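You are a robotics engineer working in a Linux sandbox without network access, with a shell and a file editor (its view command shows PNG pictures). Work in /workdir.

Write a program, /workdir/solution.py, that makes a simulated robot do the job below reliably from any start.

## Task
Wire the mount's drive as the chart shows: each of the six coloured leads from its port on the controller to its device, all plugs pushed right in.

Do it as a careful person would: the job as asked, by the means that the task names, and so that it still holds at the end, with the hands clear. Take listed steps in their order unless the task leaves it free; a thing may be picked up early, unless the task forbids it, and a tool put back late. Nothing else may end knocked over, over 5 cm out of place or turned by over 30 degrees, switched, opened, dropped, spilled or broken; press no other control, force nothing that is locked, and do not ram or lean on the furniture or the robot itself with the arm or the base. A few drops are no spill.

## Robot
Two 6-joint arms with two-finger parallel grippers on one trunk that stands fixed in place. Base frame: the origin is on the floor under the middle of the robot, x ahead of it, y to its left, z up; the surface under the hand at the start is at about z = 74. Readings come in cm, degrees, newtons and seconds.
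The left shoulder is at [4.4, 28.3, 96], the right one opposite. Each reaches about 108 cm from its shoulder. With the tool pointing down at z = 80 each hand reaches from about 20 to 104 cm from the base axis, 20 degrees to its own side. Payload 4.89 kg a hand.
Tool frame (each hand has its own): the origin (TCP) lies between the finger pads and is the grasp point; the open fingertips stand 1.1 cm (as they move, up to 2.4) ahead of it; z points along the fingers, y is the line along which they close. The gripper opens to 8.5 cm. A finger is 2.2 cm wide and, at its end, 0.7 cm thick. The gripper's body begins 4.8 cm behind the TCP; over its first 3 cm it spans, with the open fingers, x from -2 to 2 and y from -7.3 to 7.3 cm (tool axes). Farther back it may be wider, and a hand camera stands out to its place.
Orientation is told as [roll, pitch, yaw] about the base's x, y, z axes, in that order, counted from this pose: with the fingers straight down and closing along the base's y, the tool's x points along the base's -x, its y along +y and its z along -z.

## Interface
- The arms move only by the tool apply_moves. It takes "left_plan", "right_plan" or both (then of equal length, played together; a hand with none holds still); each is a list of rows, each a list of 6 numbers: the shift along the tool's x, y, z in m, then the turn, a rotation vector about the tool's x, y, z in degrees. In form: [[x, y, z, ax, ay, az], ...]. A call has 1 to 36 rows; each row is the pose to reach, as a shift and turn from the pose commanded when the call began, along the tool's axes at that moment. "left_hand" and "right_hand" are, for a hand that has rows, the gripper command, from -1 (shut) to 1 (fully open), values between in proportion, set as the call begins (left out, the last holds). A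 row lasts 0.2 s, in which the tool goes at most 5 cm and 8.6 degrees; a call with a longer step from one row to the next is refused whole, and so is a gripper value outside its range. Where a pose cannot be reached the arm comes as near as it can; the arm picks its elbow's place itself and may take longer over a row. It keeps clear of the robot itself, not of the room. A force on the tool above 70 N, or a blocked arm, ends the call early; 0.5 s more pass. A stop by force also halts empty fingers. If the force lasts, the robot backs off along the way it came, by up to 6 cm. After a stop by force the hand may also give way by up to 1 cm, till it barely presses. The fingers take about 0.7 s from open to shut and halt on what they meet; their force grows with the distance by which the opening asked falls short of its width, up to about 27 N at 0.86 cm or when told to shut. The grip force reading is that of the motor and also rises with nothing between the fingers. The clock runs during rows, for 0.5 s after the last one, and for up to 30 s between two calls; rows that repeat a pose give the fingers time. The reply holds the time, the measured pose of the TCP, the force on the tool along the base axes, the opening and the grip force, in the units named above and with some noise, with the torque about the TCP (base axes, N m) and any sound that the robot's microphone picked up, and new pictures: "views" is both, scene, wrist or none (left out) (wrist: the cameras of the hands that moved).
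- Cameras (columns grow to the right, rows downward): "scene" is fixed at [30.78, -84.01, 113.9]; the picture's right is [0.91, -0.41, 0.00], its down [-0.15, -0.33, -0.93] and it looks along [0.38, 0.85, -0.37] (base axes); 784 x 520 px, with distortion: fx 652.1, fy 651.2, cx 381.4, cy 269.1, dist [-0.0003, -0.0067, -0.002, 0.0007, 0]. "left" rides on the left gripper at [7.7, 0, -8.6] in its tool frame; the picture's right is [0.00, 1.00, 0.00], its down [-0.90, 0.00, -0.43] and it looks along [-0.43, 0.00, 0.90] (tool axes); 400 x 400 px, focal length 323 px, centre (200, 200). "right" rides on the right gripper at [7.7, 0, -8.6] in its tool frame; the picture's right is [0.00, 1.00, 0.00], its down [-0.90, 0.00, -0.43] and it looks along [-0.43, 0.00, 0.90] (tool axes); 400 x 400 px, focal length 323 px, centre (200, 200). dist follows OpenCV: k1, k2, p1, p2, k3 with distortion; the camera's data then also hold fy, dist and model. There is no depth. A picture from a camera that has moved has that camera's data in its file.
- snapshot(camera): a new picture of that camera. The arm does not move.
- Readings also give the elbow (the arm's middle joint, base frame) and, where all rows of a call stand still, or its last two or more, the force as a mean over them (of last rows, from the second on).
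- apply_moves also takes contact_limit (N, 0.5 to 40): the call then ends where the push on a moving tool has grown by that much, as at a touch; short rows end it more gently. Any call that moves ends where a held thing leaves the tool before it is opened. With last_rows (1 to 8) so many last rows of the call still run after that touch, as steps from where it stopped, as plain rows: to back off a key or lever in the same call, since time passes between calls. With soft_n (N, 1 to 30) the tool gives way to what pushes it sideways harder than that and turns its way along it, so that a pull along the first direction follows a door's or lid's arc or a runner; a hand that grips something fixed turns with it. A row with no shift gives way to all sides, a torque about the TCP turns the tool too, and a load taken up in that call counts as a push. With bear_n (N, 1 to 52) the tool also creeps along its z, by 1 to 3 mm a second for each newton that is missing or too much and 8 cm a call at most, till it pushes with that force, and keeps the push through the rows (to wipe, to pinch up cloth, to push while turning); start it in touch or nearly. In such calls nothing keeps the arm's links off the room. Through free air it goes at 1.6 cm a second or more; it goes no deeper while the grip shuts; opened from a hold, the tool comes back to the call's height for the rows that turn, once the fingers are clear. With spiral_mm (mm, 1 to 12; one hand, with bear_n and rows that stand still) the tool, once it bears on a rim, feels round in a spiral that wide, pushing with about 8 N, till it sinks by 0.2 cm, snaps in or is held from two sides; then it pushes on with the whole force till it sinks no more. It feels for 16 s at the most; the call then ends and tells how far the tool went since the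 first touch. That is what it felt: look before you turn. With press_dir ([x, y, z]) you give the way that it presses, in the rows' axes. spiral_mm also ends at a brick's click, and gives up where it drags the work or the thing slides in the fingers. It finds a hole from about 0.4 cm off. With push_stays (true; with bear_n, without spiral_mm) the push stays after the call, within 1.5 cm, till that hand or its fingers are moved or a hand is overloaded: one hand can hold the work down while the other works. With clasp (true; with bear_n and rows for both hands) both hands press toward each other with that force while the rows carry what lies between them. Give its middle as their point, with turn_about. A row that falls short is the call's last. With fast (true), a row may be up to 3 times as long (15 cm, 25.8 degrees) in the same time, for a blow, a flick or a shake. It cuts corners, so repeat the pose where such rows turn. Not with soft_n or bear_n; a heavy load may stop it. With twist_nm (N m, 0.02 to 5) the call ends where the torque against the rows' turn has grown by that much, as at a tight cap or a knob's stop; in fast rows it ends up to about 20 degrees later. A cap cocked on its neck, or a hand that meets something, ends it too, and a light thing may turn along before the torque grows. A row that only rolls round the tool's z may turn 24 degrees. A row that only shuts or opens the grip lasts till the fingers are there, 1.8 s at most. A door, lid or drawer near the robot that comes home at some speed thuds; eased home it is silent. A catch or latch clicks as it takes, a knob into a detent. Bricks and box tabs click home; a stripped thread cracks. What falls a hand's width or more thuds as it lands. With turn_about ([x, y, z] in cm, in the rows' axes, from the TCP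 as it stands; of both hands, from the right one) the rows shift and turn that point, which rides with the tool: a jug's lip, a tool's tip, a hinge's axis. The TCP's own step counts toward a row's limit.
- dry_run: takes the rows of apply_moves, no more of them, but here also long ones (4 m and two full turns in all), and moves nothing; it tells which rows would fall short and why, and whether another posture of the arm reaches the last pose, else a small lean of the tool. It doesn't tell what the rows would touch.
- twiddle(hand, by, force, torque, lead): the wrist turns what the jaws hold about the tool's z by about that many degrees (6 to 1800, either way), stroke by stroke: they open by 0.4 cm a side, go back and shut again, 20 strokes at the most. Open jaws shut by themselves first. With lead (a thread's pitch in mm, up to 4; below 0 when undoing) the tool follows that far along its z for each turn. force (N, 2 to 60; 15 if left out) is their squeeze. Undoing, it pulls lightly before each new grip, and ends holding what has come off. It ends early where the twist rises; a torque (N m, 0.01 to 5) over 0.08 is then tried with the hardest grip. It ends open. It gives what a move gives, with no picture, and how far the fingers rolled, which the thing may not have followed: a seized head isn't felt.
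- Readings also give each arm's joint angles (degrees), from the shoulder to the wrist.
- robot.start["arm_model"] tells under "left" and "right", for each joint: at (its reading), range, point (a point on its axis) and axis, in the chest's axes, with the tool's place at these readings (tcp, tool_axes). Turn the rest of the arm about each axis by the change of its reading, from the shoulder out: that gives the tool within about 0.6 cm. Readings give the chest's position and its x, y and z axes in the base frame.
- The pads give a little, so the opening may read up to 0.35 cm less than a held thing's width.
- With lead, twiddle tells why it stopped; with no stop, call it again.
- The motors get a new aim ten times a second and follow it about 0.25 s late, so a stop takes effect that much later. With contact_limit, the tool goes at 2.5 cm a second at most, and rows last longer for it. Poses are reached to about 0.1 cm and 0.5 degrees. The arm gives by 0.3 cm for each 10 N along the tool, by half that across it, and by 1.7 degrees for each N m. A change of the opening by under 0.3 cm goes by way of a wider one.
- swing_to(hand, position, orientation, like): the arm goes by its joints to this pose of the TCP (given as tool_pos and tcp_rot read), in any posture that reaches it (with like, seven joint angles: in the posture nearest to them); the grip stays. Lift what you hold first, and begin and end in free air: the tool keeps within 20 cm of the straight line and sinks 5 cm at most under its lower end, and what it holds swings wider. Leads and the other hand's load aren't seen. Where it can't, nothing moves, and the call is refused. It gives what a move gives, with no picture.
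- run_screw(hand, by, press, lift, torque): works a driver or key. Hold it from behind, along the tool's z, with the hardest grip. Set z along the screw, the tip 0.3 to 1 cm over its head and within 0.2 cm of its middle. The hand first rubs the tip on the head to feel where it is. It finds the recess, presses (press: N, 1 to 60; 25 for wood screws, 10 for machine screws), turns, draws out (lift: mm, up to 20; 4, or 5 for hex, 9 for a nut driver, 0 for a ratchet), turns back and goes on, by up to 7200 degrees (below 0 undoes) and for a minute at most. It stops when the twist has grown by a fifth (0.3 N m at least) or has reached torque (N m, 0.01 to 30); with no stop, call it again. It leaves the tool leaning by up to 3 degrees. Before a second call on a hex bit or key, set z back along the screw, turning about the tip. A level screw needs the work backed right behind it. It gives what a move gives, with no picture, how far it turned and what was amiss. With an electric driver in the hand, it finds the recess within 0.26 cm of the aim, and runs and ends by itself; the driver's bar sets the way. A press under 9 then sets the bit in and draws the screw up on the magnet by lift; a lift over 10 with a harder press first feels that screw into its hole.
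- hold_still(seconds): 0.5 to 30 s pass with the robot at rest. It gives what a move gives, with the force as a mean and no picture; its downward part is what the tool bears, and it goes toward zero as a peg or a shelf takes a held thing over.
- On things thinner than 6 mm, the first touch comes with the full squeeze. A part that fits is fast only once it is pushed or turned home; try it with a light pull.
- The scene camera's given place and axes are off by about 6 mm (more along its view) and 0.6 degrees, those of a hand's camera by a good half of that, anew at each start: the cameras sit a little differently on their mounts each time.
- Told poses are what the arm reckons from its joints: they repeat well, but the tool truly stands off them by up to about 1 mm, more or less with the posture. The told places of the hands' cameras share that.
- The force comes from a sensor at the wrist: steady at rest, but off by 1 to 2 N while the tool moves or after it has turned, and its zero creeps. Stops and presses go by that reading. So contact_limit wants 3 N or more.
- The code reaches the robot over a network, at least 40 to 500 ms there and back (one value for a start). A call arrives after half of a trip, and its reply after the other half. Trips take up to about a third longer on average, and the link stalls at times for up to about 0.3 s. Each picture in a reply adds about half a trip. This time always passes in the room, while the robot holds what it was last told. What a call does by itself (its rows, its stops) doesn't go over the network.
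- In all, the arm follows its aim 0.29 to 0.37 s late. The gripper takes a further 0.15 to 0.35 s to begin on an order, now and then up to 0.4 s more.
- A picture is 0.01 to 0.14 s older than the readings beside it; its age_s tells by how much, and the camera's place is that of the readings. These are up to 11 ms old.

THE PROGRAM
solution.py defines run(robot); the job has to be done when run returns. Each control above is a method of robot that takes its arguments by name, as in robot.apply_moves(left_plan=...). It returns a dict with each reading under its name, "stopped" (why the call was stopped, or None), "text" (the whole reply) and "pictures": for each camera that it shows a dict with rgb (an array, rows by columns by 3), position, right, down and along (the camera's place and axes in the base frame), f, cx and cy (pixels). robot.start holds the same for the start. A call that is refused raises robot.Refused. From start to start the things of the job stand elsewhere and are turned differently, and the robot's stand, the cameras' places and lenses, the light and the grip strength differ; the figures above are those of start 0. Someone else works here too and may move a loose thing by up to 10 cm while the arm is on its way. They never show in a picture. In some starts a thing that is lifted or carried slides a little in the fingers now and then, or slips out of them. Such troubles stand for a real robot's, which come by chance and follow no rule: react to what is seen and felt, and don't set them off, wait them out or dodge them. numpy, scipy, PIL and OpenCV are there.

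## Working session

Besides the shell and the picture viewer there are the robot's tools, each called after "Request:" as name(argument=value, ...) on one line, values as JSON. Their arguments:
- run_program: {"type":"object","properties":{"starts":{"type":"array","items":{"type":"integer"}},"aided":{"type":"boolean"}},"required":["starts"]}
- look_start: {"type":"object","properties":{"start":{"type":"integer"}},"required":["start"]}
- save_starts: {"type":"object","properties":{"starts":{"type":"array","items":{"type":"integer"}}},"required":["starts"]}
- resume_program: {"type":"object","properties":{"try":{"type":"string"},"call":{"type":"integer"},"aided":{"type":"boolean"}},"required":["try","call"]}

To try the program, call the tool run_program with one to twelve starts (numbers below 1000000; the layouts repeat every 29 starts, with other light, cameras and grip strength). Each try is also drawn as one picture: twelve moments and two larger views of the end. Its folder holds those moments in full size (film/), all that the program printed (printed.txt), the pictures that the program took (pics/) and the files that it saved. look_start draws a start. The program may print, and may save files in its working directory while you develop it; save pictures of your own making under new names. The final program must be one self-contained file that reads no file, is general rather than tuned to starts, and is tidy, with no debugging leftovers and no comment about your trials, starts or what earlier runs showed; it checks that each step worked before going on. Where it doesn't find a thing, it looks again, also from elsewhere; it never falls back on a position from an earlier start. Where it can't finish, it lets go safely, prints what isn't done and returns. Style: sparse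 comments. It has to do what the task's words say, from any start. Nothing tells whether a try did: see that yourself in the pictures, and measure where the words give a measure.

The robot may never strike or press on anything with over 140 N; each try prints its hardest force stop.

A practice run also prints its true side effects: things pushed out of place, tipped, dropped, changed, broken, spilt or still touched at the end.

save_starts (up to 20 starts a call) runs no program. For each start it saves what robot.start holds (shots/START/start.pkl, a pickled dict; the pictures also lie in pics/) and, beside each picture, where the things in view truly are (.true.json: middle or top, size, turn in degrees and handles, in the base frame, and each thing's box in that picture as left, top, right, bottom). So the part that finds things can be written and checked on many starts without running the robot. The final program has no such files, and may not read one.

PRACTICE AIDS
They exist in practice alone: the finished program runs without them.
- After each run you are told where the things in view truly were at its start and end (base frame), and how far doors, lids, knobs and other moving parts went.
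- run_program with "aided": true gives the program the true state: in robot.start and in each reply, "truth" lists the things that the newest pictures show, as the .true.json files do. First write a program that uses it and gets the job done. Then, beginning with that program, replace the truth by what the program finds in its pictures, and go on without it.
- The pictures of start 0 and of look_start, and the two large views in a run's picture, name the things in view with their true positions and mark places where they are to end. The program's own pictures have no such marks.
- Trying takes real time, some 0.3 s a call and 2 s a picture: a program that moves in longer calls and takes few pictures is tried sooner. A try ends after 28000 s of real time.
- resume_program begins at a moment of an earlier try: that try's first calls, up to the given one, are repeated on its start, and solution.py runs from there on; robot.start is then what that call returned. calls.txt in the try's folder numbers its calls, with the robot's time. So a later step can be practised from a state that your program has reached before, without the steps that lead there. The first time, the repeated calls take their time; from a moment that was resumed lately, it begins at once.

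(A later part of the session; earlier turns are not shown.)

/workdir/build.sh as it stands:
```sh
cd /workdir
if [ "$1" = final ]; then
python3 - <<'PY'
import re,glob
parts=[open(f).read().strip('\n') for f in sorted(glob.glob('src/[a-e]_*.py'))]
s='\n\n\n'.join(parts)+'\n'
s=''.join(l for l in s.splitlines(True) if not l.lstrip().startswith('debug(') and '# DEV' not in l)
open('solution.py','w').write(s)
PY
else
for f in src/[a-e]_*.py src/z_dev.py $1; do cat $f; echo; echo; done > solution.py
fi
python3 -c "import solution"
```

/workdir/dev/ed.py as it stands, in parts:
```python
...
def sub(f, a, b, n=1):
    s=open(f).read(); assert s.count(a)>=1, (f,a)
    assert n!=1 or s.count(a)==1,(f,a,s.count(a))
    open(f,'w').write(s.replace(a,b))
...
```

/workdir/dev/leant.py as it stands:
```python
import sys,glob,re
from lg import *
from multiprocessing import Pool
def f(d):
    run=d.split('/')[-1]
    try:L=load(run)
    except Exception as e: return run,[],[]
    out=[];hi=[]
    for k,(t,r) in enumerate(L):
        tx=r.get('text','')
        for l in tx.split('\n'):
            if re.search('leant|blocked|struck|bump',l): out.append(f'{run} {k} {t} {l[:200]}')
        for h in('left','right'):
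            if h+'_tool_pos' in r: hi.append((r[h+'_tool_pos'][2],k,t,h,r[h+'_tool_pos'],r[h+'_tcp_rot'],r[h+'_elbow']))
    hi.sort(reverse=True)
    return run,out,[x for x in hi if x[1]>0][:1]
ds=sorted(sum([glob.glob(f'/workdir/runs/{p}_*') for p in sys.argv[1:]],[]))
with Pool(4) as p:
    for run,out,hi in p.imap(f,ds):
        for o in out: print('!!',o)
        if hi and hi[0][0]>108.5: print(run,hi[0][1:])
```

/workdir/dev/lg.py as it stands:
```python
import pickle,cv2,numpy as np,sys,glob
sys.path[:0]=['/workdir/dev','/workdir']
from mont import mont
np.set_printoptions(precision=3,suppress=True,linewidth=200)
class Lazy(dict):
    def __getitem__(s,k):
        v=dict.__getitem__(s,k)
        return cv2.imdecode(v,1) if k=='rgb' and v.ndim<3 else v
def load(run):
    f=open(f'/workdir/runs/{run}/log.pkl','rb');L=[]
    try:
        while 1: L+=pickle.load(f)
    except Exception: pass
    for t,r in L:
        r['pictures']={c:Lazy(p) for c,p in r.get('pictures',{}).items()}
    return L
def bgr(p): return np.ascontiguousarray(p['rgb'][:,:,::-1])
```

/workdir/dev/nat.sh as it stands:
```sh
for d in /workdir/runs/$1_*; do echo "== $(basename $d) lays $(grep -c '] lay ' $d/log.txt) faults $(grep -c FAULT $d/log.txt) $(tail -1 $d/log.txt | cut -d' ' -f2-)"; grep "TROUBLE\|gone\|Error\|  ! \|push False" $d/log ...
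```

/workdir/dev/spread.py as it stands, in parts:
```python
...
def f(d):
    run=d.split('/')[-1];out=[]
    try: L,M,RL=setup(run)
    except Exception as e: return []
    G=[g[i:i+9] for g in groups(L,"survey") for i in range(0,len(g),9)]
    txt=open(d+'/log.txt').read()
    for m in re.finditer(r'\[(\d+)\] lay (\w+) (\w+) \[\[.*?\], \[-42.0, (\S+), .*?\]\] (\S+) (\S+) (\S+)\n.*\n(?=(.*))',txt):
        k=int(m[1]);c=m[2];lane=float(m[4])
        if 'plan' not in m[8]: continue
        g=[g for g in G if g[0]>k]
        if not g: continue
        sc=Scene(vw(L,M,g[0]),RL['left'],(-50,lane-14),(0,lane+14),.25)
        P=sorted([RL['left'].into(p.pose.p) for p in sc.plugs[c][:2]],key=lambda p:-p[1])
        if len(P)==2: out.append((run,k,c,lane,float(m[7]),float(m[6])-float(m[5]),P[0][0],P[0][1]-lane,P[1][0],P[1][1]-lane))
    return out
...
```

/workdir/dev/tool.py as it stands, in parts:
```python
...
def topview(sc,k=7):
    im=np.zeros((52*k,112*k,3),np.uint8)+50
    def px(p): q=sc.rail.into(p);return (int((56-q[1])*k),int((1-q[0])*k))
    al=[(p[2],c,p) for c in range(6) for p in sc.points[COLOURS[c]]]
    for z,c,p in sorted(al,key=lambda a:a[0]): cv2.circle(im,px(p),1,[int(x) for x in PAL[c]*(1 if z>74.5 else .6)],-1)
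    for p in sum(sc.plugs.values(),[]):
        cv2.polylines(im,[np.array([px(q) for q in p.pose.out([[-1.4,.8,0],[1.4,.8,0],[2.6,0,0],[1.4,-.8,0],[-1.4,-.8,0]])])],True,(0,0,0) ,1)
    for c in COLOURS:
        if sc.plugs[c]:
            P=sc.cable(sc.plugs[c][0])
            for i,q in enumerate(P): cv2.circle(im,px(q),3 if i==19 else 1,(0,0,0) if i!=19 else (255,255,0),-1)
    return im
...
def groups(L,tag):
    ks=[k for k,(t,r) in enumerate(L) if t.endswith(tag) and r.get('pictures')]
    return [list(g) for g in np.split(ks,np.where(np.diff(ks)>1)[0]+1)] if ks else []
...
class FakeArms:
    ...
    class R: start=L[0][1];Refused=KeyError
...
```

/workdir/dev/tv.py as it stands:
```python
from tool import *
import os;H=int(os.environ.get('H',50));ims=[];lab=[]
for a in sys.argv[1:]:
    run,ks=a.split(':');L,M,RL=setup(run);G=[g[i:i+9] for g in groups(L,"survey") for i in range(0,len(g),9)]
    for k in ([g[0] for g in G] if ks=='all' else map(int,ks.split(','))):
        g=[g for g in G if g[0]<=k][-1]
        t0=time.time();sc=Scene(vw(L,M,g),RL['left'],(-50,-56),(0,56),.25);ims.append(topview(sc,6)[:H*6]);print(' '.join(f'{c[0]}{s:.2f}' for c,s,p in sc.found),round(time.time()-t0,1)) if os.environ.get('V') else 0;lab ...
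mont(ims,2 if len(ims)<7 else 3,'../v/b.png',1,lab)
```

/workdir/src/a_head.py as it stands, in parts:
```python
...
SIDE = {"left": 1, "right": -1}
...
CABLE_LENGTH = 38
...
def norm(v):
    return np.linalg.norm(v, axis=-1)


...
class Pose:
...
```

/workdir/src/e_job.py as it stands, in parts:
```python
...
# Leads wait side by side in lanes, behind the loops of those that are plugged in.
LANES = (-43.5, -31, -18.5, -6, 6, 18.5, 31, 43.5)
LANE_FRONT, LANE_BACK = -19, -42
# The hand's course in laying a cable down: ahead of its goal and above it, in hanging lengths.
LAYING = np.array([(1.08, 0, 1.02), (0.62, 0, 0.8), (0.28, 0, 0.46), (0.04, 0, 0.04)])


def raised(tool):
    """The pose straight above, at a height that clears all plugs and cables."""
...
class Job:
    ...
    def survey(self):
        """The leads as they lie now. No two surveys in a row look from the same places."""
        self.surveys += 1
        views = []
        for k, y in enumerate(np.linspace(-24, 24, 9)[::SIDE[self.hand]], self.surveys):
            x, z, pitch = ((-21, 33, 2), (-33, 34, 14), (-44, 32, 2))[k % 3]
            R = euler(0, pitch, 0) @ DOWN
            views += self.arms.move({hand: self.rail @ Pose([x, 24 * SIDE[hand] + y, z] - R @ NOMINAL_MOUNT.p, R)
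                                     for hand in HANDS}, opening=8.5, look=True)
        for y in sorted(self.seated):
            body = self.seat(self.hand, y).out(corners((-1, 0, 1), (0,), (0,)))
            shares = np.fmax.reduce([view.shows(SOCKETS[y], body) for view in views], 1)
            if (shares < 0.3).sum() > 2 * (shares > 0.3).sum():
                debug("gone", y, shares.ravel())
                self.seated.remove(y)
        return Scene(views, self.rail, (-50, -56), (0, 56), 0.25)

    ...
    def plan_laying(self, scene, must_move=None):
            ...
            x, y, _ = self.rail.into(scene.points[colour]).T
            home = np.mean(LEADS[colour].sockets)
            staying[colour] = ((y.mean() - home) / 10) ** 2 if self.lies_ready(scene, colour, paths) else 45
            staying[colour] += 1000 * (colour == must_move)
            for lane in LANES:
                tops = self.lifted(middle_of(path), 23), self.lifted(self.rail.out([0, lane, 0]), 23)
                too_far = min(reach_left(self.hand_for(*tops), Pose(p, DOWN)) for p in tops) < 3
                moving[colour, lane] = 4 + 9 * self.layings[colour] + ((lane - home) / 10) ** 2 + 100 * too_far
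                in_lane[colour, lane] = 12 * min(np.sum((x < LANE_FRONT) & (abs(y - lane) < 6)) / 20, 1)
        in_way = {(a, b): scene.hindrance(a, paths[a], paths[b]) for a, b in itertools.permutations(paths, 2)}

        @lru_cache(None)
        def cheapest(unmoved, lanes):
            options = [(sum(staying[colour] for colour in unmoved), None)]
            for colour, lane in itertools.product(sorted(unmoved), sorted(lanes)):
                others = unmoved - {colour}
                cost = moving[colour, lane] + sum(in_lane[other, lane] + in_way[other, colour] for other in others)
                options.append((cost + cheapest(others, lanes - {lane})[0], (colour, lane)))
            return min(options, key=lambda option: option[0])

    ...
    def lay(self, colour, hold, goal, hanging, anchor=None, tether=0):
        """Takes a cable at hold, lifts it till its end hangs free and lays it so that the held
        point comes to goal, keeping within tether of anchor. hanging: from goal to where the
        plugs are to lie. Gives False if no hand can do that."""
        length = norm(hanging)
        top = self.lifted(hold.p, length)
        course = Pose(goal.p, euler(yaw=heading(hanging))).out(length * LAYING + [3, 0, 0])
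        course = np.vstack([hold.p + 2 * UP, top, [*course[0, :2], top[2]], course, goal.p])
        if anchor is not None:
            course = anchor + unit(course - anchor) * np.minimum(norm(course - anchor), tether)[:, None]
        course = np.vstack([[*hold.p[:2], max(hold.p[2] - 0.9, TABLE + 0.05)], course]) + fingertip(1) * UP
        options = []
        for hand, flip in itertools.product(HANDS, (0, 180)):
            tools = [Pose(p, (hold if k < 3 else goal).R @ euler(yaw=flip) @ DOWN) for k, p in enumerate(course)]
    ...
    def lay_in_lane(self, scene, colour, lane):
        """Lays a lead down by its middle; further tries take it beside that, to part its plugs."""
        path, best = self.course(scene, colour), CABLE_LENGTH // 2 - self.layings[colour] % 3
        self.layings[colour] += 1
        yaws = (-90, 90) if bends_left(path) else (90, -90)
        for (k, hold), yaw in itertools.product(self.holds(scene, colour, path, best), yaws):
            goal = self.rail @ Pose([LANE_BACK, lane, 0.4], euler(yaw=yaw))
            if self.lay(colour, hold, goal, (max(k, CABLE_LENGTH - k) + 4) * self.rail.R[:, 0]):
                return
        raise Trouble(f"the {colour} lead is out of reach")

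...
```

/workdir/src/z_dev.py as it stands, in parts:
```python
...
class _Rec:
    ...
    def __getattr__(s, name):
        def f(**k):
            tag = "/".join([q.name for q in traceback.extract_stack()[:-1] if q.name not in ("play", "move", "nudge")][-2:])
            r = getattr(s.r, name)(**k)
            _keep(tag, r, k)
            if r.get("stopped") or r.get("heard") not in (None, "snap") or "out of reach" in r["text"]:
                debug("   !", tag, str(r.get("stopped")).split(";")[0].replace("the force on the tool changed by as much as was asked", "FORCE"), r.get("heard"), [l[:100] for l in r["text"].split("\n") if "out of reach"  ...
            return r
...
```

```bash
cd /workdir/dev && python3 - <<'E'
from ed import *
sub(E,'''LANES = (-43.5, -31, -18.5, -6, 6, 18.5, 31, 43.5)
''','''LANES = range(-49, 50, 14)
''')
sub(E,'''LAYING = np.array([(1.08, 0, 1.02), (0.62, 0, 0.8), (0.28, 0, 0.46), (0.04, 0, 0.04)])
''','''LAYING = np.array([(1.08, 0, 1.02), (0.62, 0, 0.8), (0.28, 0, 0.46), (0.04, 0, 0.04)])
# With more than this hanging from the hand, the wrist would come near the shelf over the rail.
LONGEST_HANG = 28
''')
sub(E,"length = norm(hanging)\n","length = min(norm(hanging), LONGEST_HANG)\n")
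sub(E,"np.linspace(-24, 24, 9)","np.linspace(-27, 27, 10)")
sub(E,"Pose([x, 24 * SIDE[hand] + y, z]","Pose([x, 27 * SIDE[hand] + y, z]")
sub(E,"(-50, -56), (0, 56), 0.25)","(-50, -61), (0, 61), 0.25)")
sub(E,'''                in_lane[colour, lane] = 12 * min(np.sum((x < LANE_FRONT) & (abs(y - lane) < 6)) / 20, 1)
''','''                share = np.mean((x < LANE_FRONT) & (abs(y - lane) < 6.5))
                in_lane[colour, lane] = min(300 * share, 10 + 40 * share)
''')
sub(E,'''                options.append((cost + cheapest(''','''                cost += 0.5 * self.layings[colour] * len(others)
                options.append((cost + cheapest(''')
sub(E,'''            if self.lay(colour, hold, goal, (max(k, CABLE_LENGTH - k) + 4) * self.rail.R[:, 0]):
''','''            # The plugs of a lopsided lead drift to the side of its shorter leg.
            drift = 0.7 * np.clip(k - CABLE_LENGTH / 2, -3.5, 3.5) * goal.R[:, 0]
            if self.lay(colour, hold, goal, (max(k, CABLE_LENGTH - k) + 4) * self.rail.R[:, 0] - drift):
''')
Z='/workdir/src/z_dev.py'
sub(Z,'''or "out of reach" in r["text"]:''','''or "out of reach" in r["text"] or "leant" in r["text"]:''')
sub(Z,'''if "out of reach" in l])''','''if "out of reach" in l or "leant" in l])''')
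sub('tv.py','G=[g[i:i+9] for g in groups(L,"survey") for i in range(0,len(g),9)]','n=9 if run<"016" else 10;G=[g[i:i+n] for g in groups(L,"survey") for i in range(0,len(g),n)]')
sub('tv.py','(-50,-56),(0,56)','(-50,-61),(0,61)')
sub('tool.py','52*k,112*k','52*k,122*k');sub('tool.py','(56-q[1])','(61-q[1])')
sub('spread.py','G=[g[i:i+9] for g in groups(L,"survey") for i in range(0,len(g),9)]','n=9 if run<"016" else 10;G=[g[i:i+n] for g in groups(L,"survey") for i in range(0,len(g),n)]')
E
cd .. && sh build.sh && grep -h "rough" runs/01[345]_*/log.txt | sed 's/\[ /[/g' | awk '{print int($4+100.5)-100}' | sort -n | uniq -c | tr '\n' ' '; cat src/b_view.py
```

```text
     11 -11       1 -10      14 -6       1 -5 # ---------------------------------------------------------------- pictures

class View:
    """One picture of a hand camera."""

    def __init__(self, reading, hand, mount):
        picture = reading["pictures"][hand]
        axes = Rotation.from_matrix(np.array([picture[k] for k in ("right", "down", "along")]).T)
        self.tool = Pose(reading[hand + "_tool_pos"], axes.as_matrix() @ NOMINAL_MOUNT.R.T)
        self.hand, self.mount = hand, mount
        self.camera = self.tool @ mount
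        self.opening = reading[hand + "_opening"]
        self.rgb = np.ascontiguousarray(picture["rgb"], np.uint8)
        self.shape = self.rgb.shape[:2]
        self.f = picture["f"]
        self.middle = np.array([picture["cx"], picture["cy"]]) - 0.5

    def project(self, points, camera=None):
        q = (camera or self.camera).into(points)
        return q[..., :2] / np.maximum(q[..., 2:], 0.5) * self.f + self.middle

    def rays(self, pixels):
        q = (pixels - self.middle) / self.f
        return np.concatenate([q, np.ones_like(q[..., :1])], -1)

    def sample(self, image, points, outside=0.0):
        q = self.project(points).astype(np.float32)
        return cv2.remap(image, q, None, cv2.INTER_LINEAR, borderValue=(outside,) * 4)

    def before(self, rail):
        """The free pixels that have the table or the board behind them, not the boxes."""
        normal = np.cross(*self.camera.into(rail.out([[0, y, BOARD_Z + 0.2] for y in (-1, 1)])))
        v, u = np.ogrid[:self.shape[0], :self.shape[1]]
        return self.clear & ((u - self.middle[0]) * normal[0] + (v - self.middle[1]) * normal[1] < -self.f * normal[2])

    def shows(self, colour, points):
        """How much of a lead's colour shows at each point; nan where the point is out of sight."""
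        points = np.reshape(points, (1, -1, 3))
        return self.sample(np.where(self.clear, self.colours[colour] / np.float32(255), np.nan), points, np.nan)[0]

    @cached_property
    def clear(self):
        """The pixels that the gripper leaves free."""
        mask = np.ones(self.shape, np.uint8)
        for part in finger_parts(self.opening):
            outline = cv2.convexHull((self.project(part, self.mount) * 8).astype(np.int32))
            cv2.fillConvexPoly(mask, outline, 0, shift=3)
        mask[int(0.94 * len(mask)):] = 0
        return mask > 0

    def logs(self):
        """Log colours, counted from those of the wood."""
        logs = np.log(cv2.GaussianBlur(self.rgb.astype(np.float32), (0, 0), 0.8) + 8)
        r, b = logs[..., 0] - logs[..., 1], logs[..., 2] - logs[..., 1]
        wood = self.clear & (abs(r - 0.2) < 0.17) & (abs(b + 0.38) < 0.2) & (logs[..., 1] > 3.9)
        if wood.sum() < 500:
            wood = self.clear
        return logs - np.float32([np.median(r[wood]), 0, np.median(b[wood])]) - np.median(logs[wood, 1])

    @cached_property
    def colours(self):
        """For each lead, how much of each pixel is of its colour (0 to 255), and under "any",
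        whether the pixel's tint differs from the wood's at all."""
        logs = self.logs()
        tint = logs[..., ::2] - logs[..., 1:2]
        share = tint @ np.float32(TINTS.T / norm(TINTS) ** 2)
        aside = abs(tint @ np.float32(unit(TINTS)[:, ::-1] * [1, -1]).T)
        slack = share * np.float32(0.3 * norm(TINTS)) + 0.08
        masks = np.clip(share, 0, 1) * np.clip((slack - aside) / 0.08, 0, 1)
        white = COLOURS.index("white")
        masks[..., white] = 0
        tinted = cv2.dilate(masks.max(-1), np.ones((3, 3)))
        # White differs little from wood and from the grey boxes in tint, so it must also be
        # narrow and brighter than what lies round it.
        size = int(np.clip(2.8 * self.f / (self.camera.p[2] - TABLE - 1), 25, 75))
        bright = cv2.morphologyEx(logs[..., 1:].mean(-1), cv2.MORPH_TOPHAT, np.ones((size, size)))
        masks[..., white] = (np.clip(-tint[..., 0] / 0.24 + tint[..., 1] / 1.2, 0, 1)
                             * np.clip((0.74 - tinted) / 0.22, 0, 1)
                             * np.clip(bright / 0.35, 0, 1) * np.clip((logs[..., 2] + 0.2) / 0.3, 0, 1))
        masks = np.dstack([(masks - 0.25) / 0.5, (norm(tint) - 0.15) / 0.2])
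        return dict(zip(COLOURS + ["any"], cv2.split(np.uint8(255 * np.clip(masks, 0, 1)))))


# ---------------------------------------------------------------- camera mounts

def peak(values, k):
    """Where a parabola through the samples round index k has its top."""
    a, b, c = values[k - 1:k + 2]
    return k + np.clip((a - c) / (2 * (a - 2 * b + c) - 1e-9), -1, 1)


def pad_edges(views):
    """Points on the pads' outline (tool frame), where they show, the edges' normals there, and
    the camera's place that follows from them."""
    view = views[0]
    y, z = view.opening / 2 + 0.01, fingertip(view.opening)
    edges = [([-1.07, y, z - d], [0, 0, 1], [-1, 0, 0]) for d in np.linspace(0.6, 3.2, 14)]
    edges += [([d, y, z], [1, 0, 0], [0, 0, 1]) for d in np.linspace(-0.6, 0.6, 8)]
    edges += [([0.945, y + d, z - 0.14], [0, 1, 0], [1, 0, 1]) for d in np.linspace(0.15, 0.5, 6)]
    points, along, outward = np.concatenate([edges, np.array(edges) * [1, -1, 1]]).transpose(1, 0, 2)
    image = np.mean([v.rgb[..., 0] for v in views], 0)

    def shown(p, where=points):
        return view.project(where, Pose(p, NOMINAL_MOUNT.R))

    place = NOMINAL_MOUNT.p
    for reach in (26, 8, 3):
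        pixels = shown(place)
        normals = unit((shown(place, points + 0.01 * along) - pixels)[:, ::-1] * [1, -1])
        normals *= np.sign((normals * (shown(place, points + 0.01 * outward) - pixels)).sum(1))[:, None]
        steps = np.arange(-reach - 3, reach + 3.1, 0.25)
        lines = pixels[:, None] + steps[:, None] * normals[:, None]
        profiles = ndimage.map_coordinates(image, [lines[..., 1], lines[..., 0]], order=1, mode="nearest")
        slopes = ndimage.gaussian_filter1d(profiles, 4, order=1)
        offsets = np.array([steps[0] + 0.25 * peak(s, 12 + s[12:-12].argmax()) for s in slopes])
        found = pixels + normals * offsets[:, None]
        place = least_squares(lambda p: ((shown(p) - found) * normals).sum(1), place,
                              loss="soft_l1", f_scale=0.3).x
    return points, found, normals, place


def feature_matches(views):
    """Matched features over all pairs of views: the views' indices and the rays in each."""
    features = []
    for view in views:
        grey = (255 * (cv2.cvtColor(view.rgb, cv2.COLOR_RGB2GRAY) / 255) ** 0.6).astype(np.uint8)
        free = cv2.erode(view.clear.astype(np.uint8), np.ones((31, 31)))
        keys, looks = cv2.SIFT_create(600, 3, 0.02, 10, 1.6, True).detectAndCompute(grey, free)
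        if len(keys) < 10:
            raise Trouble("too little to see for calibrating a camera")
        small = np.array([k.size < 14 for k in keys])
        features.append((view.rays(np.array([k.pt for k in keys])[small]), unit(np.sqrt(looks[small]))))
    matches = []
    for i, j in itertools.combinations(range(len(views)), 2):
        likeness = features[i][1] @ features[j][1].T
        a, b = np.arange(len(likeness)), likeness.argmax(1)
        good = (likeness.argmax(0)[b] == a) & (likeness[a, b] > 0.94)
        matches.append((np.full(good.sum(), i), np.full(good.sum(), j),
                        features[i][0][a[good]], features[j][0][b[good]]))
    return [np.concatenate(part) for part in zip(*matches)]


def fit_mount(views):
    """The camera's true pose on the hand: the pads give its place, the room its turn."""
    points, found, normals, place = pad_edges(views)
    first, second, rays_a, rays_b = feature_matches(views)

    def mount(x):
        return Pose(x[:3], NOMINAL_MOUNT.R @ turn(x[3:]))

    def pad_errors(x):
        return ((views[0].project(points, mount(x)) - found) * normals).sum(1)

    def match_errors(x):
        cameras = [v.tool @ mount(x) for v in views]
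        p, R = np.array([c.p for c in cameras]), np.array([c.R for c in cameras])
        a, b = np.einsum("nij,nj->ni", R[first], rays_a), np.einsum("nij,nj->ni", R[second], rays_b)
        na, nb = np.cross(p[second] - p[first], a), np.cross(p[second] - p[first], b)
        return views[0].f * (na * b).sum(1) / (np.hypot(norm(na), norm(nb)) + 1e-9)

    x = np.r_[place, 0, 0, 0]
    for gate, scale in ((8, 2), (3, 0.7), (1.5, 0.4)):
        keep = abs(match_errors(x)) < gate
        x = least_squares(lambda x: np.r_[match_errors(x)[keep], np.tile(pad_errors(x), 6)], x,
                          loss="cauchy", f_scale=scale).x
    debug("mount", views[0].hand, x, keep.sum(), np.median(abs(match_errors(x)[keep])), np.median(abs(pad_errors(x))))
    if keep.sum() < 150 or np.median(abs(pad_errors(x))) > 1:
        raise Trouble(f"the {views[0].hand} camera could not be calibrated")
    return mount(x)


# ---------------------------------------------------------------- the rail and its sockets

def grid(xs, ys, zs):
    return np.stack(np.meshgrid(xs, ys, zs, indexing="ij"), -1).squeeze()


def find_rail(views):
    """The rail's rough pose, from the row of dark boxes on the light board, and the match's quality."""
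    step = 0.25
    xs, ys = np.arange(55, 110, step), np.arange(-70, 60, step)
    us, vs = np.arange(-1.5 + step / 2, 1.5, step), np.arange(-38, 38.1, step)
    boxes = np.any([abs(vs - y) < width / 2 for y, width in BOXES], 0)
    pattern = np.where(us[:, None] < 0, 0.5, np.where(boxes, -1.0, 1.0)).astype(np.float32)
    images = [np.where(v.clear, np.clip(v.logs()[..., 0], -1.2, -0.1), -9).astype(np.float32) for v in views]
    best = (-1.0, None)
    for yaw in np.arange(-16, 16.1, 1.0):
        frame = Pose([0, 0, TABLE], euler(yaw=yaw))
        points = frame.out(grid(xs, ys, BOARD_Z))
        plan = np.max([v.sample(image, points, -9) for v, image in zip(views, images)], 0)
        plan[plan < -1.3] = -0.4
        plan[::2, ::2] += 0.1
        match = cv2.matchTemplate(plan, pattern, cv2.TM_CCOEFF_NORMED)
        i, j = np.unravel_index(match.argmax(), match.shape)
        if match[i, j] > best[0]:
            best = (match[i, j], frame @ Pose([xs[i] - us[0], ys[j] - vs[0], 0]))
    return best[1], best[0]


def find_rim(view, rail, y, reach):
    """The pixel at the middle of a socket's bright rim, if that shows near where rail puts it."""
    rim, step = LEADS[SOCKETS[y]].rim, 0.03

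    def patch(margin):
        ny, nz = int((rim[0] + margin) / step), int((rim[-1] + margin) / step)
        return grid(0, np.arange(-ny, ny + 1) * step, np.arange(-nz, nz + 1) * step)

    def ridges(image):
        return cv2.GaussianBlur(image, (0, 0), 1.2) - cv2.GaussianBlur(image, (0, 0), 4)

    if abs(view.project(rail.out([0, y, SOCKET_Z])) - view.middle).max() > view.middle[0]:
        return None
    points = rail.out(patch(0.35 + reach) + [0, y, SOCKET_Z])
    if view.sample(view.clear.astype(np.float32), points).min() < 1:
        return None
    q = patch(0.35)[..., 1:]
    off_rim = norm(q) - rim[0] if len(rim) == 1 else (abs(q) - rim).max(-1)
    pattern = ridges(np.exp(-0.5 * (off_rim / 0.06) ** 2).astype(np.float32))
    image = ridges(view.sample(np.log(view.rgb.mean(-1, dtype=np.float32) + 20), points))
    match = cv2.matchTemplate(image, pattern, cv2.TM_CCOEFF_NORMED)
    i, j = np.unravel_index(match[1:-1, 1:-1].argmax(), np.array(match.shape) - 2)
    if match[i + 1, j + 1] < max(0.55, match.max()):
        return None
    dy, dz = (np.array([peak(match[:, j + 1], i + 1), peak(match[i + 1], j + 1)])
              - (np.array(match.shape) - 1) / 2) * step
    return view.project(rail.out([0, y + dy, SOCKET_Z + dz]))


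def fit_rail(views, rough):
    """The rail's pose that puts the sockets where their rims show."""
    def pose(x):
        return Pose(rough.p + x[:3], rough.R @ euler(x[3], 0, x[4]))

    def rims(x, reach):
        found = [(view, y, find_rim(view, pose(x), y, reach)) for view in views for y in SOCKETS]
        return [rim for rim in found if rim[2] is not None]

    def errors(x):
        at = pose(x)
        return np.concatenate([v.project(at.out([0, y, SOCKET_Z])) - pixel for v, y, pixel in seen] + [0.1 * x])

    x = np.zeros(5)
    seen = max((rims(np.array([dx, 0, 0, 0, 0]), 0.8) for dx in (0, -0.8, 0.8, -1.6, 1.6)), key=len)
    for reach in (0.5, 0.2, 0.2):
        x = least_squares(errors, x, loss="soft_l1", f_scale=0.3).x
        seen = rims(x, reach)
    debug("rail", views[0].hand, pose(x).p, turn_vector(pose(x).R), x[:3], len(seen), np.median(abs(errors(x))), abs(errors(x)).max())
    if len(seen) < 9 or len({y for _, y, _ in seen}) < 5 or np.median(abs(errors(x))) > 0.7:
        raise Trouble("the sockets were not found")
    return pose(x)
```

Request:
run_program(starts=[145,155,164,157,147,149,150,154,162,166])

```text
start 145: the program ran to its end; ended at 1627 s after 564 calls; force stops 0; side effects: none; picture: runs/017_start145/film.png
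truly, at the start (base frame, cm): red lead middle [54.8, 16.8, 74.3]; red plug middle [66.2, 14.3, 74.7], turned -118.0 degrees; red plug middle [63.2, 8.7, 74.7], turned -118.0 degrees; yellow lead middle [62.4, 20.3, 74.3]; yellow plug middle [71.7, 22.5, 74.7], turned -66.0 degrees; yellow plug middle [74.3, 16.7, 74.7], turned -66.0 degrees; blue lead middle [63.0, -11.8, 74.4]; blue plug middle [74.1, -6.8, 74.7], turned -79.0 degrees; blue plug middle [74.5, -13.1, 74.7], turned -82.0 degrees; green lead middle [62.3, 2.8, 74.3]; green plug middle [74.1, 4.6, 74.7], turned -97.0 degrees; green plug middle [73.4, -1.7, 74.7], turned -97.0 degrees; white lead middle [53.5, -40.9, 74.3]; white plug middle [61.2, -32.1, 74.7], turned -57.0 degrees; white plug middle [64.7, -37.4, 74.7], turned -57.0 degrees; purple lead middle [58.1, -17.9, 74.4]
truly, at the end (base frame, cm): red lead middle [68.5, 14.5, 75.9]; red plug middle [78.1, 26.5, 77.4], turned -90.0 degrees; red plug middle [78.1, 2.5, 77.4], turned -90.0 degrees; yellow lead middle [68.3, 10.5, 75.8]; yellow plug middle [78.3, 18.0, 77.4], turned -90.0 degrees; yellow plug middle [78.3, -0.9, 77.4], turned -90.0 degrees; blue lead middle [67.4, 3.4, 75.5]; blue plug middle [78.3, 10.5, 77.4], turned -90.0 degrees; blue plug middle [78.2, -4.3, 77.4], turned -89.0 degrees; green lead middle [67.3, -15.1, 75.5]; green plug middle [78.3, -7.7, 77.4], turned -91.0 degrees; green plug middle [78.3, -22.5, 77.4], turned -90.0 degrees; white lead middle [67.7, -20.5, 75.8]; white plug middle [78.1, -11.1, 77.4], turned -90.0 degrees; purple lead middle [68.6, -26.5, 75.7]; purple plug middle [78.3, -14.5, 77.4], turned -89.0 degrees
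12 of 12 plugs are right in.

start 155: the program ran to its end; ended at 1716 s after 537 calls; force stops 0; side effects: none; picture: runs/017_start155/film.png
truly, at the start (base frame, cm): red lead middle [57.4, 11.1, 74.4]; red plug middle [68.3, 12.9, 74.7], turned -101.0 degrees; red plug middle [69.0, 7.1, 74.7], turned -96.0 degrees; yellow lead middle [61.3, 19.5, 74.4]; yellow plug middle [69.5, 28.0, 74.7], turned -57.0 degrees; yellow plug middle [72.9, 22.6, 74.7], turned -61.0 degrees; blue lead middle [57.5, -12.8, 74.3]; blue plug middle [69.3, -11.3, 74.7], turned -98.0 degrees; blue plug middle [68.4, -17.7, 74.7], turned -98.0 degrees; green lead middle [55.8, 0.8, 74.3]; green plug middle [67.7, 0.9, 74.7], turned -105.0 degrees; green plug middle [66.1, -5.3, 74.7], turned -105.0 degrees; white lead middle [48.0, -28.7, 74.3]; white plug middle [59.4, -25.8, 74.7], turned -92.0 degrees; white plug middle [59.2, -32.2, 74.7], turned -92.0 degrees; purple lead middle [63.2, -27.5, 74.3]
truly, at the end (base frame, cm): red lead middle [68.5, 14.5, 75.9]; red plug middle [78.1, 26.5, 77.4], turned -90.0 degrees; red plug middle [78.1, 2.5, 77.4], turned -90.0 degrees; yellow lead middle [67.7, 8.6, 75.7]; yellow plug middle [78.2, 18.0, 77.4], turned -90.0 degrees; yellow plug middle [78.3, -0.8, 77.4], turned -90.0 degrees; blue lead middle [67.3, 3.2, 75.6]; blue plug middle [78.2, 10.5, 77.4], turned -90.0 degrees; blue plug middle [78.3, -4.2, 77.4], turned -90.0 degrees; green lead middle [67.3, -15.0, 75.7]; green plug middle [78.3, -7.7, 77.4], turned -90.0 degrees; green plug middle [78.3, -22.5, 77.4], turned -90.0 degrees; white lead middle [67.7, -20.5, 75.6]; white plug middle [78.1, -11.0, 77.4], turned -90.0 degrees;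 white plug middle [78.1, -30.0, 77.4], turned -90.0 degrees; purple lead middle [68.6, -25.8, 75.9]
12 of 12 plugs are right in.

start 164: the program ran to its end; ended at 1840 s after 601 calls; force stops 0; side effects: none; picture: runs/017_start164/film.png
truly, at the start (base frame, cm): red lead middle [62.3, 1.4, 74.3]; red plug middle [71.8, 8.4, 74.7], turned -65.0 degrees; red plug middle [72.2, 5.8, 74.7], turned -48.0 degrees; yellow lead middle [73.1, 28.0, 74.3]; yellow plug middle [85.0, 27.7, 74.7], turned -107.0 degrees; yellow plug middle [83.1, 21.6, 74.7], turned -107.0 degrees; blue lead middle [68.4, -19.1, 74.3]; blue plug middle [77.9, -12.0, 74.7], turned -69.0 degrees; blue plug middle [80.2, -18.0, 74.7], turned -70.0 degrees; green lead middle [73.0, -3.0, 74.3]; green plug middle [84.0, 1.5, 74.7], turned -84.0 degrees; green plug middle [84.9, -4.9, 74.7], turned -83.0 degrees; white lead middle [64.1, -44.0, 74.3]; white plug middle [73.5, -37.0, 74.7], turned -69.0 degrees; white plug middle [75.8, -42.9, 74.7], turned -69.0 degrees; purple lead middle [70.9, -21.8, 74.4]
truly, at the end (base frame, cm): red lead middle [78.6, 9.5, 75.9]; red plug middle [88.1, 21.5, 77.4], turned -90.0 degrees; red plug middle [88.1, -2.5, 77.4], turned -90.0 degrees; yellow lead middle [77.7, 3.6, 75.9]; yellow plug middle [88.2, 13.0, 77.4], turned -90.0 degrees; yellow plug middle [88.3, -5.8, 77.4], turned -90.0 degrees; blue lead middle [77.3, -1.9, 75.9]; blue plug middle [88.3, -9.3, 77.4], turned 90.0 degrees; blue plug middle [88.2, 5.5, 77.4], turned 90.0 degrees; green lead middle [77.3, -20.1, 75.7]; green plug middle [88.3, -12.7, 77.4], turned -90.0 degrees; green plug middle [88.3, -27.5, 77.4], turned -90.0 degrees; white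 lead middle [77.7, -25.4, 75.7]; white plug middle [88.1, -16.1, 77.4], turned -90.0 degrees; white plug middle [88.1, -35.0, 77.4], turned -90.0 degrees; purple lead middle [78.6, -31.0, 76.1]
12 of 12 plugs are right in.

start 157: the program ran to its end; ended at 1444 s after 515 calls; force stops 0; side effects: none; picture: runs/017_start157/film.png
truly, at the start (base frame, cm): red lead middle [56.5, 12.7, 74.3]; red plug middle [66.9, 18.1, 74.7], turned -79.0 degrees; red plug middle [68.2, 11.8, 74.7], turned -79.0 degrees; yellow lead middle [57.6, 29.9, 74.3]; yellow plug middle [69.4, 28.5, 74.7], turned -112.0 degrees; yellow plug middle [67.0, 22.6, 74.7], turned -112.0 degrees; blue lead middle [58.9, -10.6, 74.3]; blue plug middle [70.6, -8.4, 74.7], turned -95.0 degrees; blue plug middle [70.1, -14.8, 74.7], turned -95.0 degrees; green lead middle [56.6, 3.4, 74.3]; green plug middle [68.6, 2.7, 74.7], turned -109.0 degrees; green plug middle [66.5, -3.4, 74.7], turned -109.0 degrees; white lead middle [51.5, -27.8, 74.3]; white plug middle [62.7, -31.2, 74.7], turned -123.0 degrees; white plug middle [59.3, -36.6, 74.7], turned -122.0 degrees; purple lead middle [62.6, -31.0, 74.3]
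truly, at the end (base frame, cm): red lead middle [68.5, 14.4, 76.0]; red plug middle [78.1, 2.5, 77.4], turned -90.0 degrees; yellow lead middle [67.7, 8.6, 75.6]; yellow plug middle [78.3, -0.9, 77.4], turned -90.0 degrees; blue lead middle [67.3, 3.1, 75.7]; blue plug middle [78.3, 10.5, 77.4], turned -90.0 degrees; blue plug middle [78.3, -4.3, 77.4], turned -90.0 degrees; green lead middle [67.3, -15.0, 75.7]; green plug middle [78.3, -7.7, 77.4], turned -90.0 degrees; green plug middle [78.3, -22.5, 77.4], turned -90.0 degrees; white lead middle [67.7, -20.6, 75.6]; white plug middle [78.0, -11.1, 77.4], turned -89.0 degrees; white plug middle [78.1, -30.0, 77.4], turned -90.0 degrees; purple lead middle [68.5, -26.4, 76.0]; purple plug middle [78.3, -14.5, 77.4], turned -90.0 degrees; purple plug middle [78.3, -38.5, 77.4], turned -90.0 degrees
12 of 12 plugs are right in.

start 147: the program ran to its end; ended at 1444 s after 516 calls; force stops 0; side effects: none; picture: runs/017_start147/film.png
truly, at the start (base frame, cm): red lead middle [70.8, 10.3, 74.3]; red plug middle [82.5, 14.4, 74.7], turned -85.0 degrees; red plug middle [81.5, 8.1, 74.7], turned -81.0 degrees; yellow lead middle [70.4, 29.9, 74.3]; yellow plug middle [82.2, 28.2, 74.7], turned -114.0 degrees; yellow plug middle [79.6, 22.3, 74.7], turned -114.0 degrees; blue lead middle [68.0, -10.2, 74.3]; blue plug middle [79.7, -8.5, 74.7], turned -97.0 degrees; blue plug middle [78.9, -14.8, 74.7], turned -95.0 degrees; green lead middle [70.0, 3.0, 74.4]; green plug middle [81.3, 3.1, 74.7], turned -106.0 degrees; green plug middle [81.1, -2.6, 74.7], turned -105.0 degrees; white lead middle [64.3, -33.0, 74.3]; white plug middle [75.9, -34.4, 74.7], turned -113.0 degrees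; white plug middle [73.4, -40.3, 74.7], turned -113.0 degrees; purple lead middle [66.2, -18.9, 74.3]
truly, at the end (base frame, cm): red lead middle [78.5, 14.5, 75.9]; red plug middle [88.1, 2.5, 77.4], turned -90.0 degrees; yellow lead middle [77.7, 8.6, 75.7]; yellow plug middle [88.2, -0.9, 77.4], turned -90.0 degrees; blue lead middle [77.3, 3.3, 75.6]; blue plug middle [88.2, 10.5, 77.4], turned -90.0 degrees; blue plug middle [88.2, -4.2, 77.4], turned -91.0 degrees; green lead middle [77.3, -14.9, 75.6]; green plug middle [88.3, -7.7, 77.4], turned -90.0 degrees; green plug middle [88.3, -22.5, 77.4], turned -90.0 degrees; white lead middle [77.7, -20.4, 75.7]; white plug middle [88.1, -11.0, 77.4], turned -90.0 degrees; white plug middle [88.1, -29.9, 77.4], turned -90.0 degrees; purple lead middle [78.5, -26.4, 75.9]; purple plug middle [88.3, -14.5, 77.4], turned -90.0 degrees; purple plug middle [88.3, -38.5, 77.4], turned -90.0 degrees
12 of 12 plugs are right in.

start 149: the program ran to its end; ended at 1558 s after 525 calls; force stops 0; side effects: none; picture: runs/017_start149/film.png
truly, at the start (base frame, cm): red lead middle [66.2, 14.2, 74.3]; red plug middle [77.7, 11.9, 74.7], turned -117.0 degrees; red plug middle [74.8, 6.2, 74.7], turned -117.0 degrees; yellow lead middle [55.7, 23.5, 74.3]; yellow plug middle [66.9, 19.5, 74.7], turned -125.0 degrees; yellow plug middle [63.2, 14.3, 74.7], turned -125.0 degrees; blue lead middle [67.6, -11.9, 74.3]; blue plug middle [79.4, -12.6, 74.7], turned -109.0 degrees; blue plug middle [77.4, -18.6, 74.7], turned -109.0 degrees; green lead middle [62.4, -2.7, 74.3]; green plug middle [74.3, -0.9, 74.7], turned -97.0 degrees; green plug middle [73.5, -7.3, 74.7], turned -97.0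 degrees; white lead middle [60.5, -48.5, 74.3]; white plug middle [69.1, -40.6, 74.7], turned -63.0 degrees; white plug middle [72.0, -46.3, 74.7], turned -63.0 degrees; purple lead middle [62.6, -29.5, 74.3]
truly, at the end (base frame, cm): red lead middle [73.5, 9.6, 75.9]; red plug middle [83.1, 21.5, 77.4], turned -90.0 degrees; red plug middle [83.1, -2.5, 77.4], turned -90.0 degrees; yellow lead middle [72.7, 3.6, 75.7]; yellow plug middle [83.2, 13.0, 77.4], turned -90.0 degrees; yellow plug middle [83.3, -5.8, 77.4], turned -90.0 degrees; blue lead middle [72.3, -1.8, 75.6]; blue plug middle [83.2, 5.5, 77.4], turned -90.0 degrees; blue plug middle [83.3, -9.2, 77.4], turned -90.0 degrees; green lead middle [72.3, -20.0, 75.6]; green plug middle [83.3, -12.7, 77.4], turned -90.0 degrees; green plug middle [83.3, -27.5, 77.4], turned -90.0 degrees; white lead middle [72.7, -25.4, 75.8]; white plug middle [83.1, -16.0, 77.4], turned -90.0 degrees; white plug middle [83.1, -34.9, 77.4], turned -90.0 degrees; purple lead middle [73.6, -31.4, 75.9]
12 of 12 plugs are right in.

start 150: the program ran to its end; ended at 1646 s after 512 calls; force stops 0; side effects: none; picture: runs/017_start150/film.png
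truly, at the start (base frame, cm): red lead middle [65.6, 9.9, 74.4]; red plug middle [76.8, 13.1, 74.7], turned -91.0 degrees; red plug middle [76.8, 6.7, 74.7], turned -91.0 degrees; yellow lead middle [58.1, 16.0, 74.3]; yellow plug middle [69.6, 18.9, 74.7], turned -91.0 degrees; yellow plug middle [69.5, 12.5, 74.7], turned -91.0 degrees; blue lead middle [65.5, -15.5, 74.8]; blue plug middle [75.2, -9.2, 74.7], turned -69.0 degrees; blue plug middle [77.4, -15.2, 74.7], turned -69.0 degrees; green lead middle [64.8, 0.0, 74.3]; green plug middle [76.6, 2.0, 74.7], turned -96.0 degrees; green plug middle [75.9, -4.4, 74.7], turned -96.0 degrees; white lead middle [62.4, -38.8, 74.3]; white plug middle [73.0, -33.8, 74.7], turned -81.0 degrees; white plug middle [74.0, -40.1, 74.7], turned -81.0 degrees; purple lead middle [57.2, -15.6, 74.3]
truly, at the end (base frame, cm): red lead middle [73.5, 14.4, 75.9]; red plug middle [83.0, 26.5, 77.3], turned -90.0 degrees; red plug middle [83.1, 2.5, 77.4], turned -90.0 degrees; yellow lead middle [72.7, 8.6, 75.7]; yellow plug middle [83.2, 18.0, 77.4], turned -90.0 degrees; yellow plug middle [83.3, -0.8, 77.4], turned -90.0 degrees; blue lead middle [72.3, 3.6, 75.9]; blue plug middle [83.2, 10.5, 77.4], turned -90.0 degrees; blue plug middle [83.2, -4.2, 77.4], turned -91.0 degrees; green lead middle [72.3, -15.0, 75.7]; green plug middle [83.3, -7.7, 77.4], turned -90.0 degrees; green plug middle [83.3, -22.5, 77.4], turned -90.0 degrees; white lead middle [72.7, -20.4, 75.9]; white plug middle [83.1, -11.0, 77.4], turned -90.0 degrees; white plug middle [83.1, -30.0, 77.4], turned -90.0 degrees; purple lead middle [73.6, -26.5, 75.7]
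12 of 12 plugs are right in.

start 154: the program ran to its end; ended at 1568 s after 544 calls; force stops 0; side effects: none; picture: runs/017_start154/film.png
truly, at the start (base frame, cm): red lead middle [58.3, 13.9, 75.6]; red plug middle [68.7, 18.4, 74.7], turned -97.0 degrees; red plug middle [67.9, 12.0, 74.7], turned -97.0 degrees; yellow lead middle [49.3, 18.7, 74.3]; yellow plug middle [61.2, 19.4, 74.7], turned -102.0 degrees; yellow plug middle [59.8, 13.1, 74.7], turned -103.0 degrees; blue lead middle [58.3, -15.5, 74.4]; blue plug middle [70.0, -11.8, 74.7], turned -88.0 degrees; blue plug middle [69.4, -18.1, 74.7], turned -86.0 degrees; green lead middle [62.0, -0.1, 74.3]; green plug middle [73.3, 4.0, 74.7], turned -85.0 degrees; green plug middle [73.8, -2.4, 74.7], turned -85.0 degrees; white lead middle [61.0, -41.2, 74.3]; white plug middle [71.7, -36.5, 74.7], turned -82.0 degrees; white plug middle [72.6, -42.9, 74.7], turned -82.0 degrees; purple lead middle [59.3, -22.7, 74.4]
truly, at the end (base frame, cm): red lead middle [69.2, 14.0, 76.5]; red plug middle [78.1, 26.5, 77.4], turned -90.0 degrees; red plug middle [78.1, 2.6, 77.4], turned -92.0 degrees; yellow lead middle [67.7, 8.5, 75.9]; yellow plug middle [78.2, 18.0, 77.4], turned -90.0 degrees; yellow plug middle [78.2, -0.9, 77.3], turned -90.0 degrees; blue lead middle [67.3, 3.3, 75.9]; blue plug middle [78.2, 10.5, 77.4], turned -90.0 degrees; blue plug middle [78.2, -4.3, 77.4], turned -89.0 degrees; green lead middle [67.3, -15.2, 75.6]; green plug middle [78.3, -7.7, 77.4], turned -90.0 degrees; green plug middle [78.3, -22.5, 77.4], turned -90.0 degrees; white lead middle [67.7, -20.4, 75.8]; white plug middle [78.1, -11.1, 77.4], turned -90.0 degrees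; white plug middle [78.1, -30.0, 77.4], turned -90.0 degrees; purple lead middle [68.6, -26.4, 75.8]
12 of 12 plugs are right in.

start 162: the program ran to its end; ended at 1505 s after 534 calls; force stops 0; side effects: none; picture: runs/017_start162/film.png
truly, at the start (base frame, cm): red lead middle [56.0, 9.4, 74.5]; red plug middle [65.4, 16.6, 74.8], turned -67.0 degrees; red plug middle [67.6, 10.1, 74.7], turned -71.0 degrees; yellow lead middle [60.9, 28.2, 74.3]; yellow plug middle [72.7, 29.9, 74.7], turned -97.0 degrees; yellow plug middle [71.9, 23.5, 74.7], turned -97.0 degrees; blue lead middle [63.4, -12.9, 74.3]; blue plug middle [74.4, -8.4, 74.7], turned -83.0 degrees; blue plug middle [75.2, -14.7, 74.7], turned -83.0 degrees; green lead middle [63.2, 10.0, 74.4]; green plug middle [75.0, 11.2, 74.7], turned -98.0 degrees; green plug middle [74.1, 4.9, 74.7], turned -98.0 degrees; white lead middle [51.0, -36.8, 74.3]; white plug middle [61.4, -31.2, 74.7], turned -77.0 degrees; white plug middle [62.8, -37.5, 74.7], turned -77.0 degrees; purple lead middle [57.0, -28.2, 74.3]
truly, at the end (base frame, cm): red lead middle [68.5, 14.5, 75.9]; red plug middle [78.1, 26.5, 77.4], turned -90.0 degrees; red plug middle [78.1, 2.5, 77.4], turned -90.0 degrees; yellow lead middle [67.7, 8.5, 75.7]; yellow plug middle [78.2, 18.0, 77.4], turned -90.0 degrees; yellow plug middle [78.3, -0.9, 77.4], turned -90.0 degrees; blue lead middle [67.3, 3.2, 75.6]; blue plug middle [78.3, 10.5, 77.4], turned -90.0 degrees; blue plug middle [78.2, -4.3, 77.4], turned -90.0 degrees; green lead middle [67.3, -15.0, 75.6]; green plug middle [78.3, -7.7, 77.4], turned -90.0 degrees; white lead middle [67.7, -20.4, 75.7]; white plug middle [78.0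, -11.1, 77.4], turned -91.0 degrees; purple lead middle [68.5, -26.2, 75.9]; purple plug middle [78.3, -14.5, 77.4], turned -90.0 degrees; purple plug middle [78.3, -38.5, 77.4], turned -90.0 degrees
12 of 12 plugs are right in.

start 166: the program ran to its end; ended at 1575 s after 554 calls; force stops 0; side effects: none; picture: runs/017_start166/film.png
truly, at the start (base frame, cm): red lead middle [52.5, 4.9, 74.4]; red plug middle [64.4, 4.0, 74.8], turned -116.0 degrees; red plug middle [62.2, -0.6, 74.7], turned -99.0 degrees; yellow lead middle [62.8, 11.5, 74.4]; yellow plug middle [72.2, 19.1, 74.7], turned -69.0 degrees; yellow plug middle [74.4, 13.1, 74.7], turned -68.0 degrees; blue lead middle [60.6, -14.3, 74.3]; blue plug middle [71.8, -10.2, 74.7], turned -85.0 degrees; blue plug middle [72.3, -16.6, 74.7], turned -85.0 degrees; green lead middle [58.6, -1.0, 74.3]; green plug middle [70.5, 0.0, 74.7], turned -101.0 degrees; green plug middle [69.3, -6.4, 74.7], turned -101.0 degrees; white lead middle [54.6, -38.8, 74.3]; white plug middle [65.4, -34.2, 74.7], turned -83.0 degrees; white plug middle [66.2, -40.5, 74.7], turned -83.0 degrees; purple lead middle [57.2, -28.6, 74.3]
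truly, at the end (base frame, cm): red lead middle [68.6, 14.5, 75.8]; red plug middle [78.1, 26.5, 77.4], turned -90.0 degrees; red plug middle [78.1, 2.5, 77.4], turned -90.0 degrees; yellow lead middle [67.7, 8.5, 75.8]; yellow plug middle [78.3, 18.0, 77.4], turned -90.0 degrees; yellow plug middle [78.3, -0.9, 77.4], turned -90.0 degrees; blue lead middle [67.3, 3.2, 75.6]; blue plug middle [78.3, 10.5, 77.4], turned -90.0 degrees; blue plug middle [78.3, -4.3, 77.4], turned -90.0 degrees; green lead middle [67.4, -15.2, 75.5]; green plug middle [78.3, -7.7, 77.4], turned -90.0 degrees; green plug middle [78.3, -22.5, 77.4], turned -90.0 degrees; white lead middle [67.7, -20.5, 75.8]; white plug middle [78.1, -11.1, 77.4], turned -90.0 degrees; white plug middle [78.1, -30.0, 77.4], turned -90.0 degrees; purple lead middle [68.6, -26.4, 75.7]
12 of 12 plugs are right in.
```

```bash
cd /workdir/dev; sh nat.sh 017 110; python3 leant.py 017; python3 stats.py 017 | cut -c1-170; sed -i "s/for pitch.*//" spread.py; python3 spread.py 017
```

```text
== 017_start145 lays 8 faults 0 real 2465.367 cpu 57.482 MB 308
[273] green free 
== 017_start147 lays 6 faults 0 real 2310.630 cpu 50.369 MB 320

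== 017_start149 lays 6 faults 0 real 2302.813 cpu 52.629 MB 309

== 017_start150 lays 6 faults 0 real 2463.980 cpu 51.346 MB 320

== 017_start154 lays 7 faults 0 real 2332.411 cpu 53.322 MB 311
[254] blue free 
== 017_start155 lays 7 faults 0 real 2645.443 cpu 55.337 MB 310

== 017_start157 lays 6 faults 0 real 2246.470 cpu 51.292 MB 318

== 017_start162 lays 7 faults 0 real 2335.503 cpu 52.950 MB 321

== 017_start164 lays 10 faults 0 real 2813.619 cpu 63.874 MB 313
[91] ! lay/ease None thud [] [281] blue free 
== 017_start166 lays 7 faults 0 real 2496.808 cpu 53.872 MB 321
[254] green free 
rough 10 med 0.68 | low 0.61 017/157 0.62 017/155 0.67 017/149 | high 0.72 017/150 0.73 017/164 0.77 017/147
matches 20 med 2504.00 | low 852.00 017/166 1090.00 017/150 1892.00 017/147 | high 3783.00 017/166 4099.00 017/150 4365.00 017/164
pad err 20 med 0.10 | low 0.06 017/164 0.06 017/162 0.06 017/149 | high 0.13 017/166 0.13 017/154 0.15 017/149
rims 20 med 13.00 | low 12.00 017/150 12.00 017/150 12.00 017/157 | high 14.00 017/155 14.00 017/164 14.00 017/166
rim err 20 med 0.07 | low 0.04 017/154 0.05 017/162 0.05 017/145 | high 0.11 017/149 0.12 017/145 0.16 017/166
measure 124 med 0.97 | low 0.71 017/164[272]b 0.87 017/145[417]y 0.87 017/164[205]g | high 1.00 017/166[301]p 1.00 017/166[433]y 1.00 017/166[531]w
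pitch 124 med -0.00 | low -2.10 017/155[321] -1.90 017/150[306] -1.60 017/155[166] | high 1.90 017/145[288] 2.00 017/147[459] 9.20 017/166[269]
yaw 124 med -1.30 | low -105.90 017/154[398] -100.40 017/162[181] -98.80 017/154[245] | high 97.30 017/166[269] 98.90 017/150[431] 127.70 017/145[417]
crowd 124 med 0.00 | low 0.00 017/145[199] 0.00 017/145[230] 0.00 017/145[322] | high 1.48 017/145[264] 1.49 017/166[245] 2.44 017/164[272]
held sup 120 med 0.99 | low 0.55 017/145[454] 0.66 017/157[245] 0.74 017/147[404] | high 1.00 017/166[373] 1.00 017/166[437] 1.00 017/166[471]
slide 120 med 0.66 | low 0.01 017/150[278] 0.02 017/162[392] 0.03 017/145[454] | high 2.17 017/162[299] 2.20 017/162[331] 5.67 017/150[182]
opening 120 med 1.60 | low 1.58 017/145[170] 1.58 017/145[203] 1.58 017/145[234] | high 1.61 017/147[434] 1.61 017/147[463] 1.61 017/147[495]
push F 120 med 17.08 | low 12.02 017/145[553] 12.13 017/149[324] 12.40 017/149[193] | high 22.01 017/166[350] 22.07 017/157[161] 22.11 017/164[220]
push side 120 med 3.20 | low 0.49 017/150[191] 0.91 017/149[515] 1.09 017/147[316] | high 5.90 017/155[432] 6.05 017/145[522] 8.49 017/166[414]
gap 120 med -0.06 | low -0.15 017/166[192] -0.14 017/164[495] -0.14 017/157[284] | high 0.01 017/154[501] 0.02 017/147[411] 0.02 017/164[432]
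seated sup 120 med 1.00 | low 0.79 017/162[229]y 0.87 017/166[418]r 0.89 017/164[594]y | high 1.00 017/166[486]y 1.00 017/166[516]w 1.00 017/166[547]w
seated x 120 med -0.06 | low -0.14 017/147[509]p -0.12 017/149[164]b -0.12 017/145[557]r | high 0.01 017/145[495]w 0.02 017/147[257]y 0.07 017/154[505]y
insp sup 120 med 0.98 | low 0.80 017/154p 0.81 017/157p 0.84 017/164g | high 1.00 017/166w 1.00 017/166y 1.00 017/166y
insp x 120 med -0.05 | low -0.12 017/145b -0.12 017/145p -0.12 017/150b | high 0.02 017/147w 0.02 017/150g 0.05 017/154y
65 width [ 1.82  6.48  8.    9.18 10.18] mean y [-1.68 -0.46  0.    0.95  2.65]
[-0.15  2.06  0.06] 1.0307880983178945 0.7868408912876783
23.0 54 |dx| 0.6 my*sign -0.3 sd 0.6 w 7.9 1.3
24.01 6 |dx| 3.3 my*sign -1.0 sd 1.2 w 7.9 2.9
25.039 3 |dx| 2.9 my*sign -0.7 sd 1.1 w 7.2 3.3
26.085 1 |dx| 3.4 my*sign -4.5 sd 0.0 w 4.5 0.0
27.111 1 |dx| 5.7 my*sign 3.9 sd 0.0 w 0.1 0.0
```

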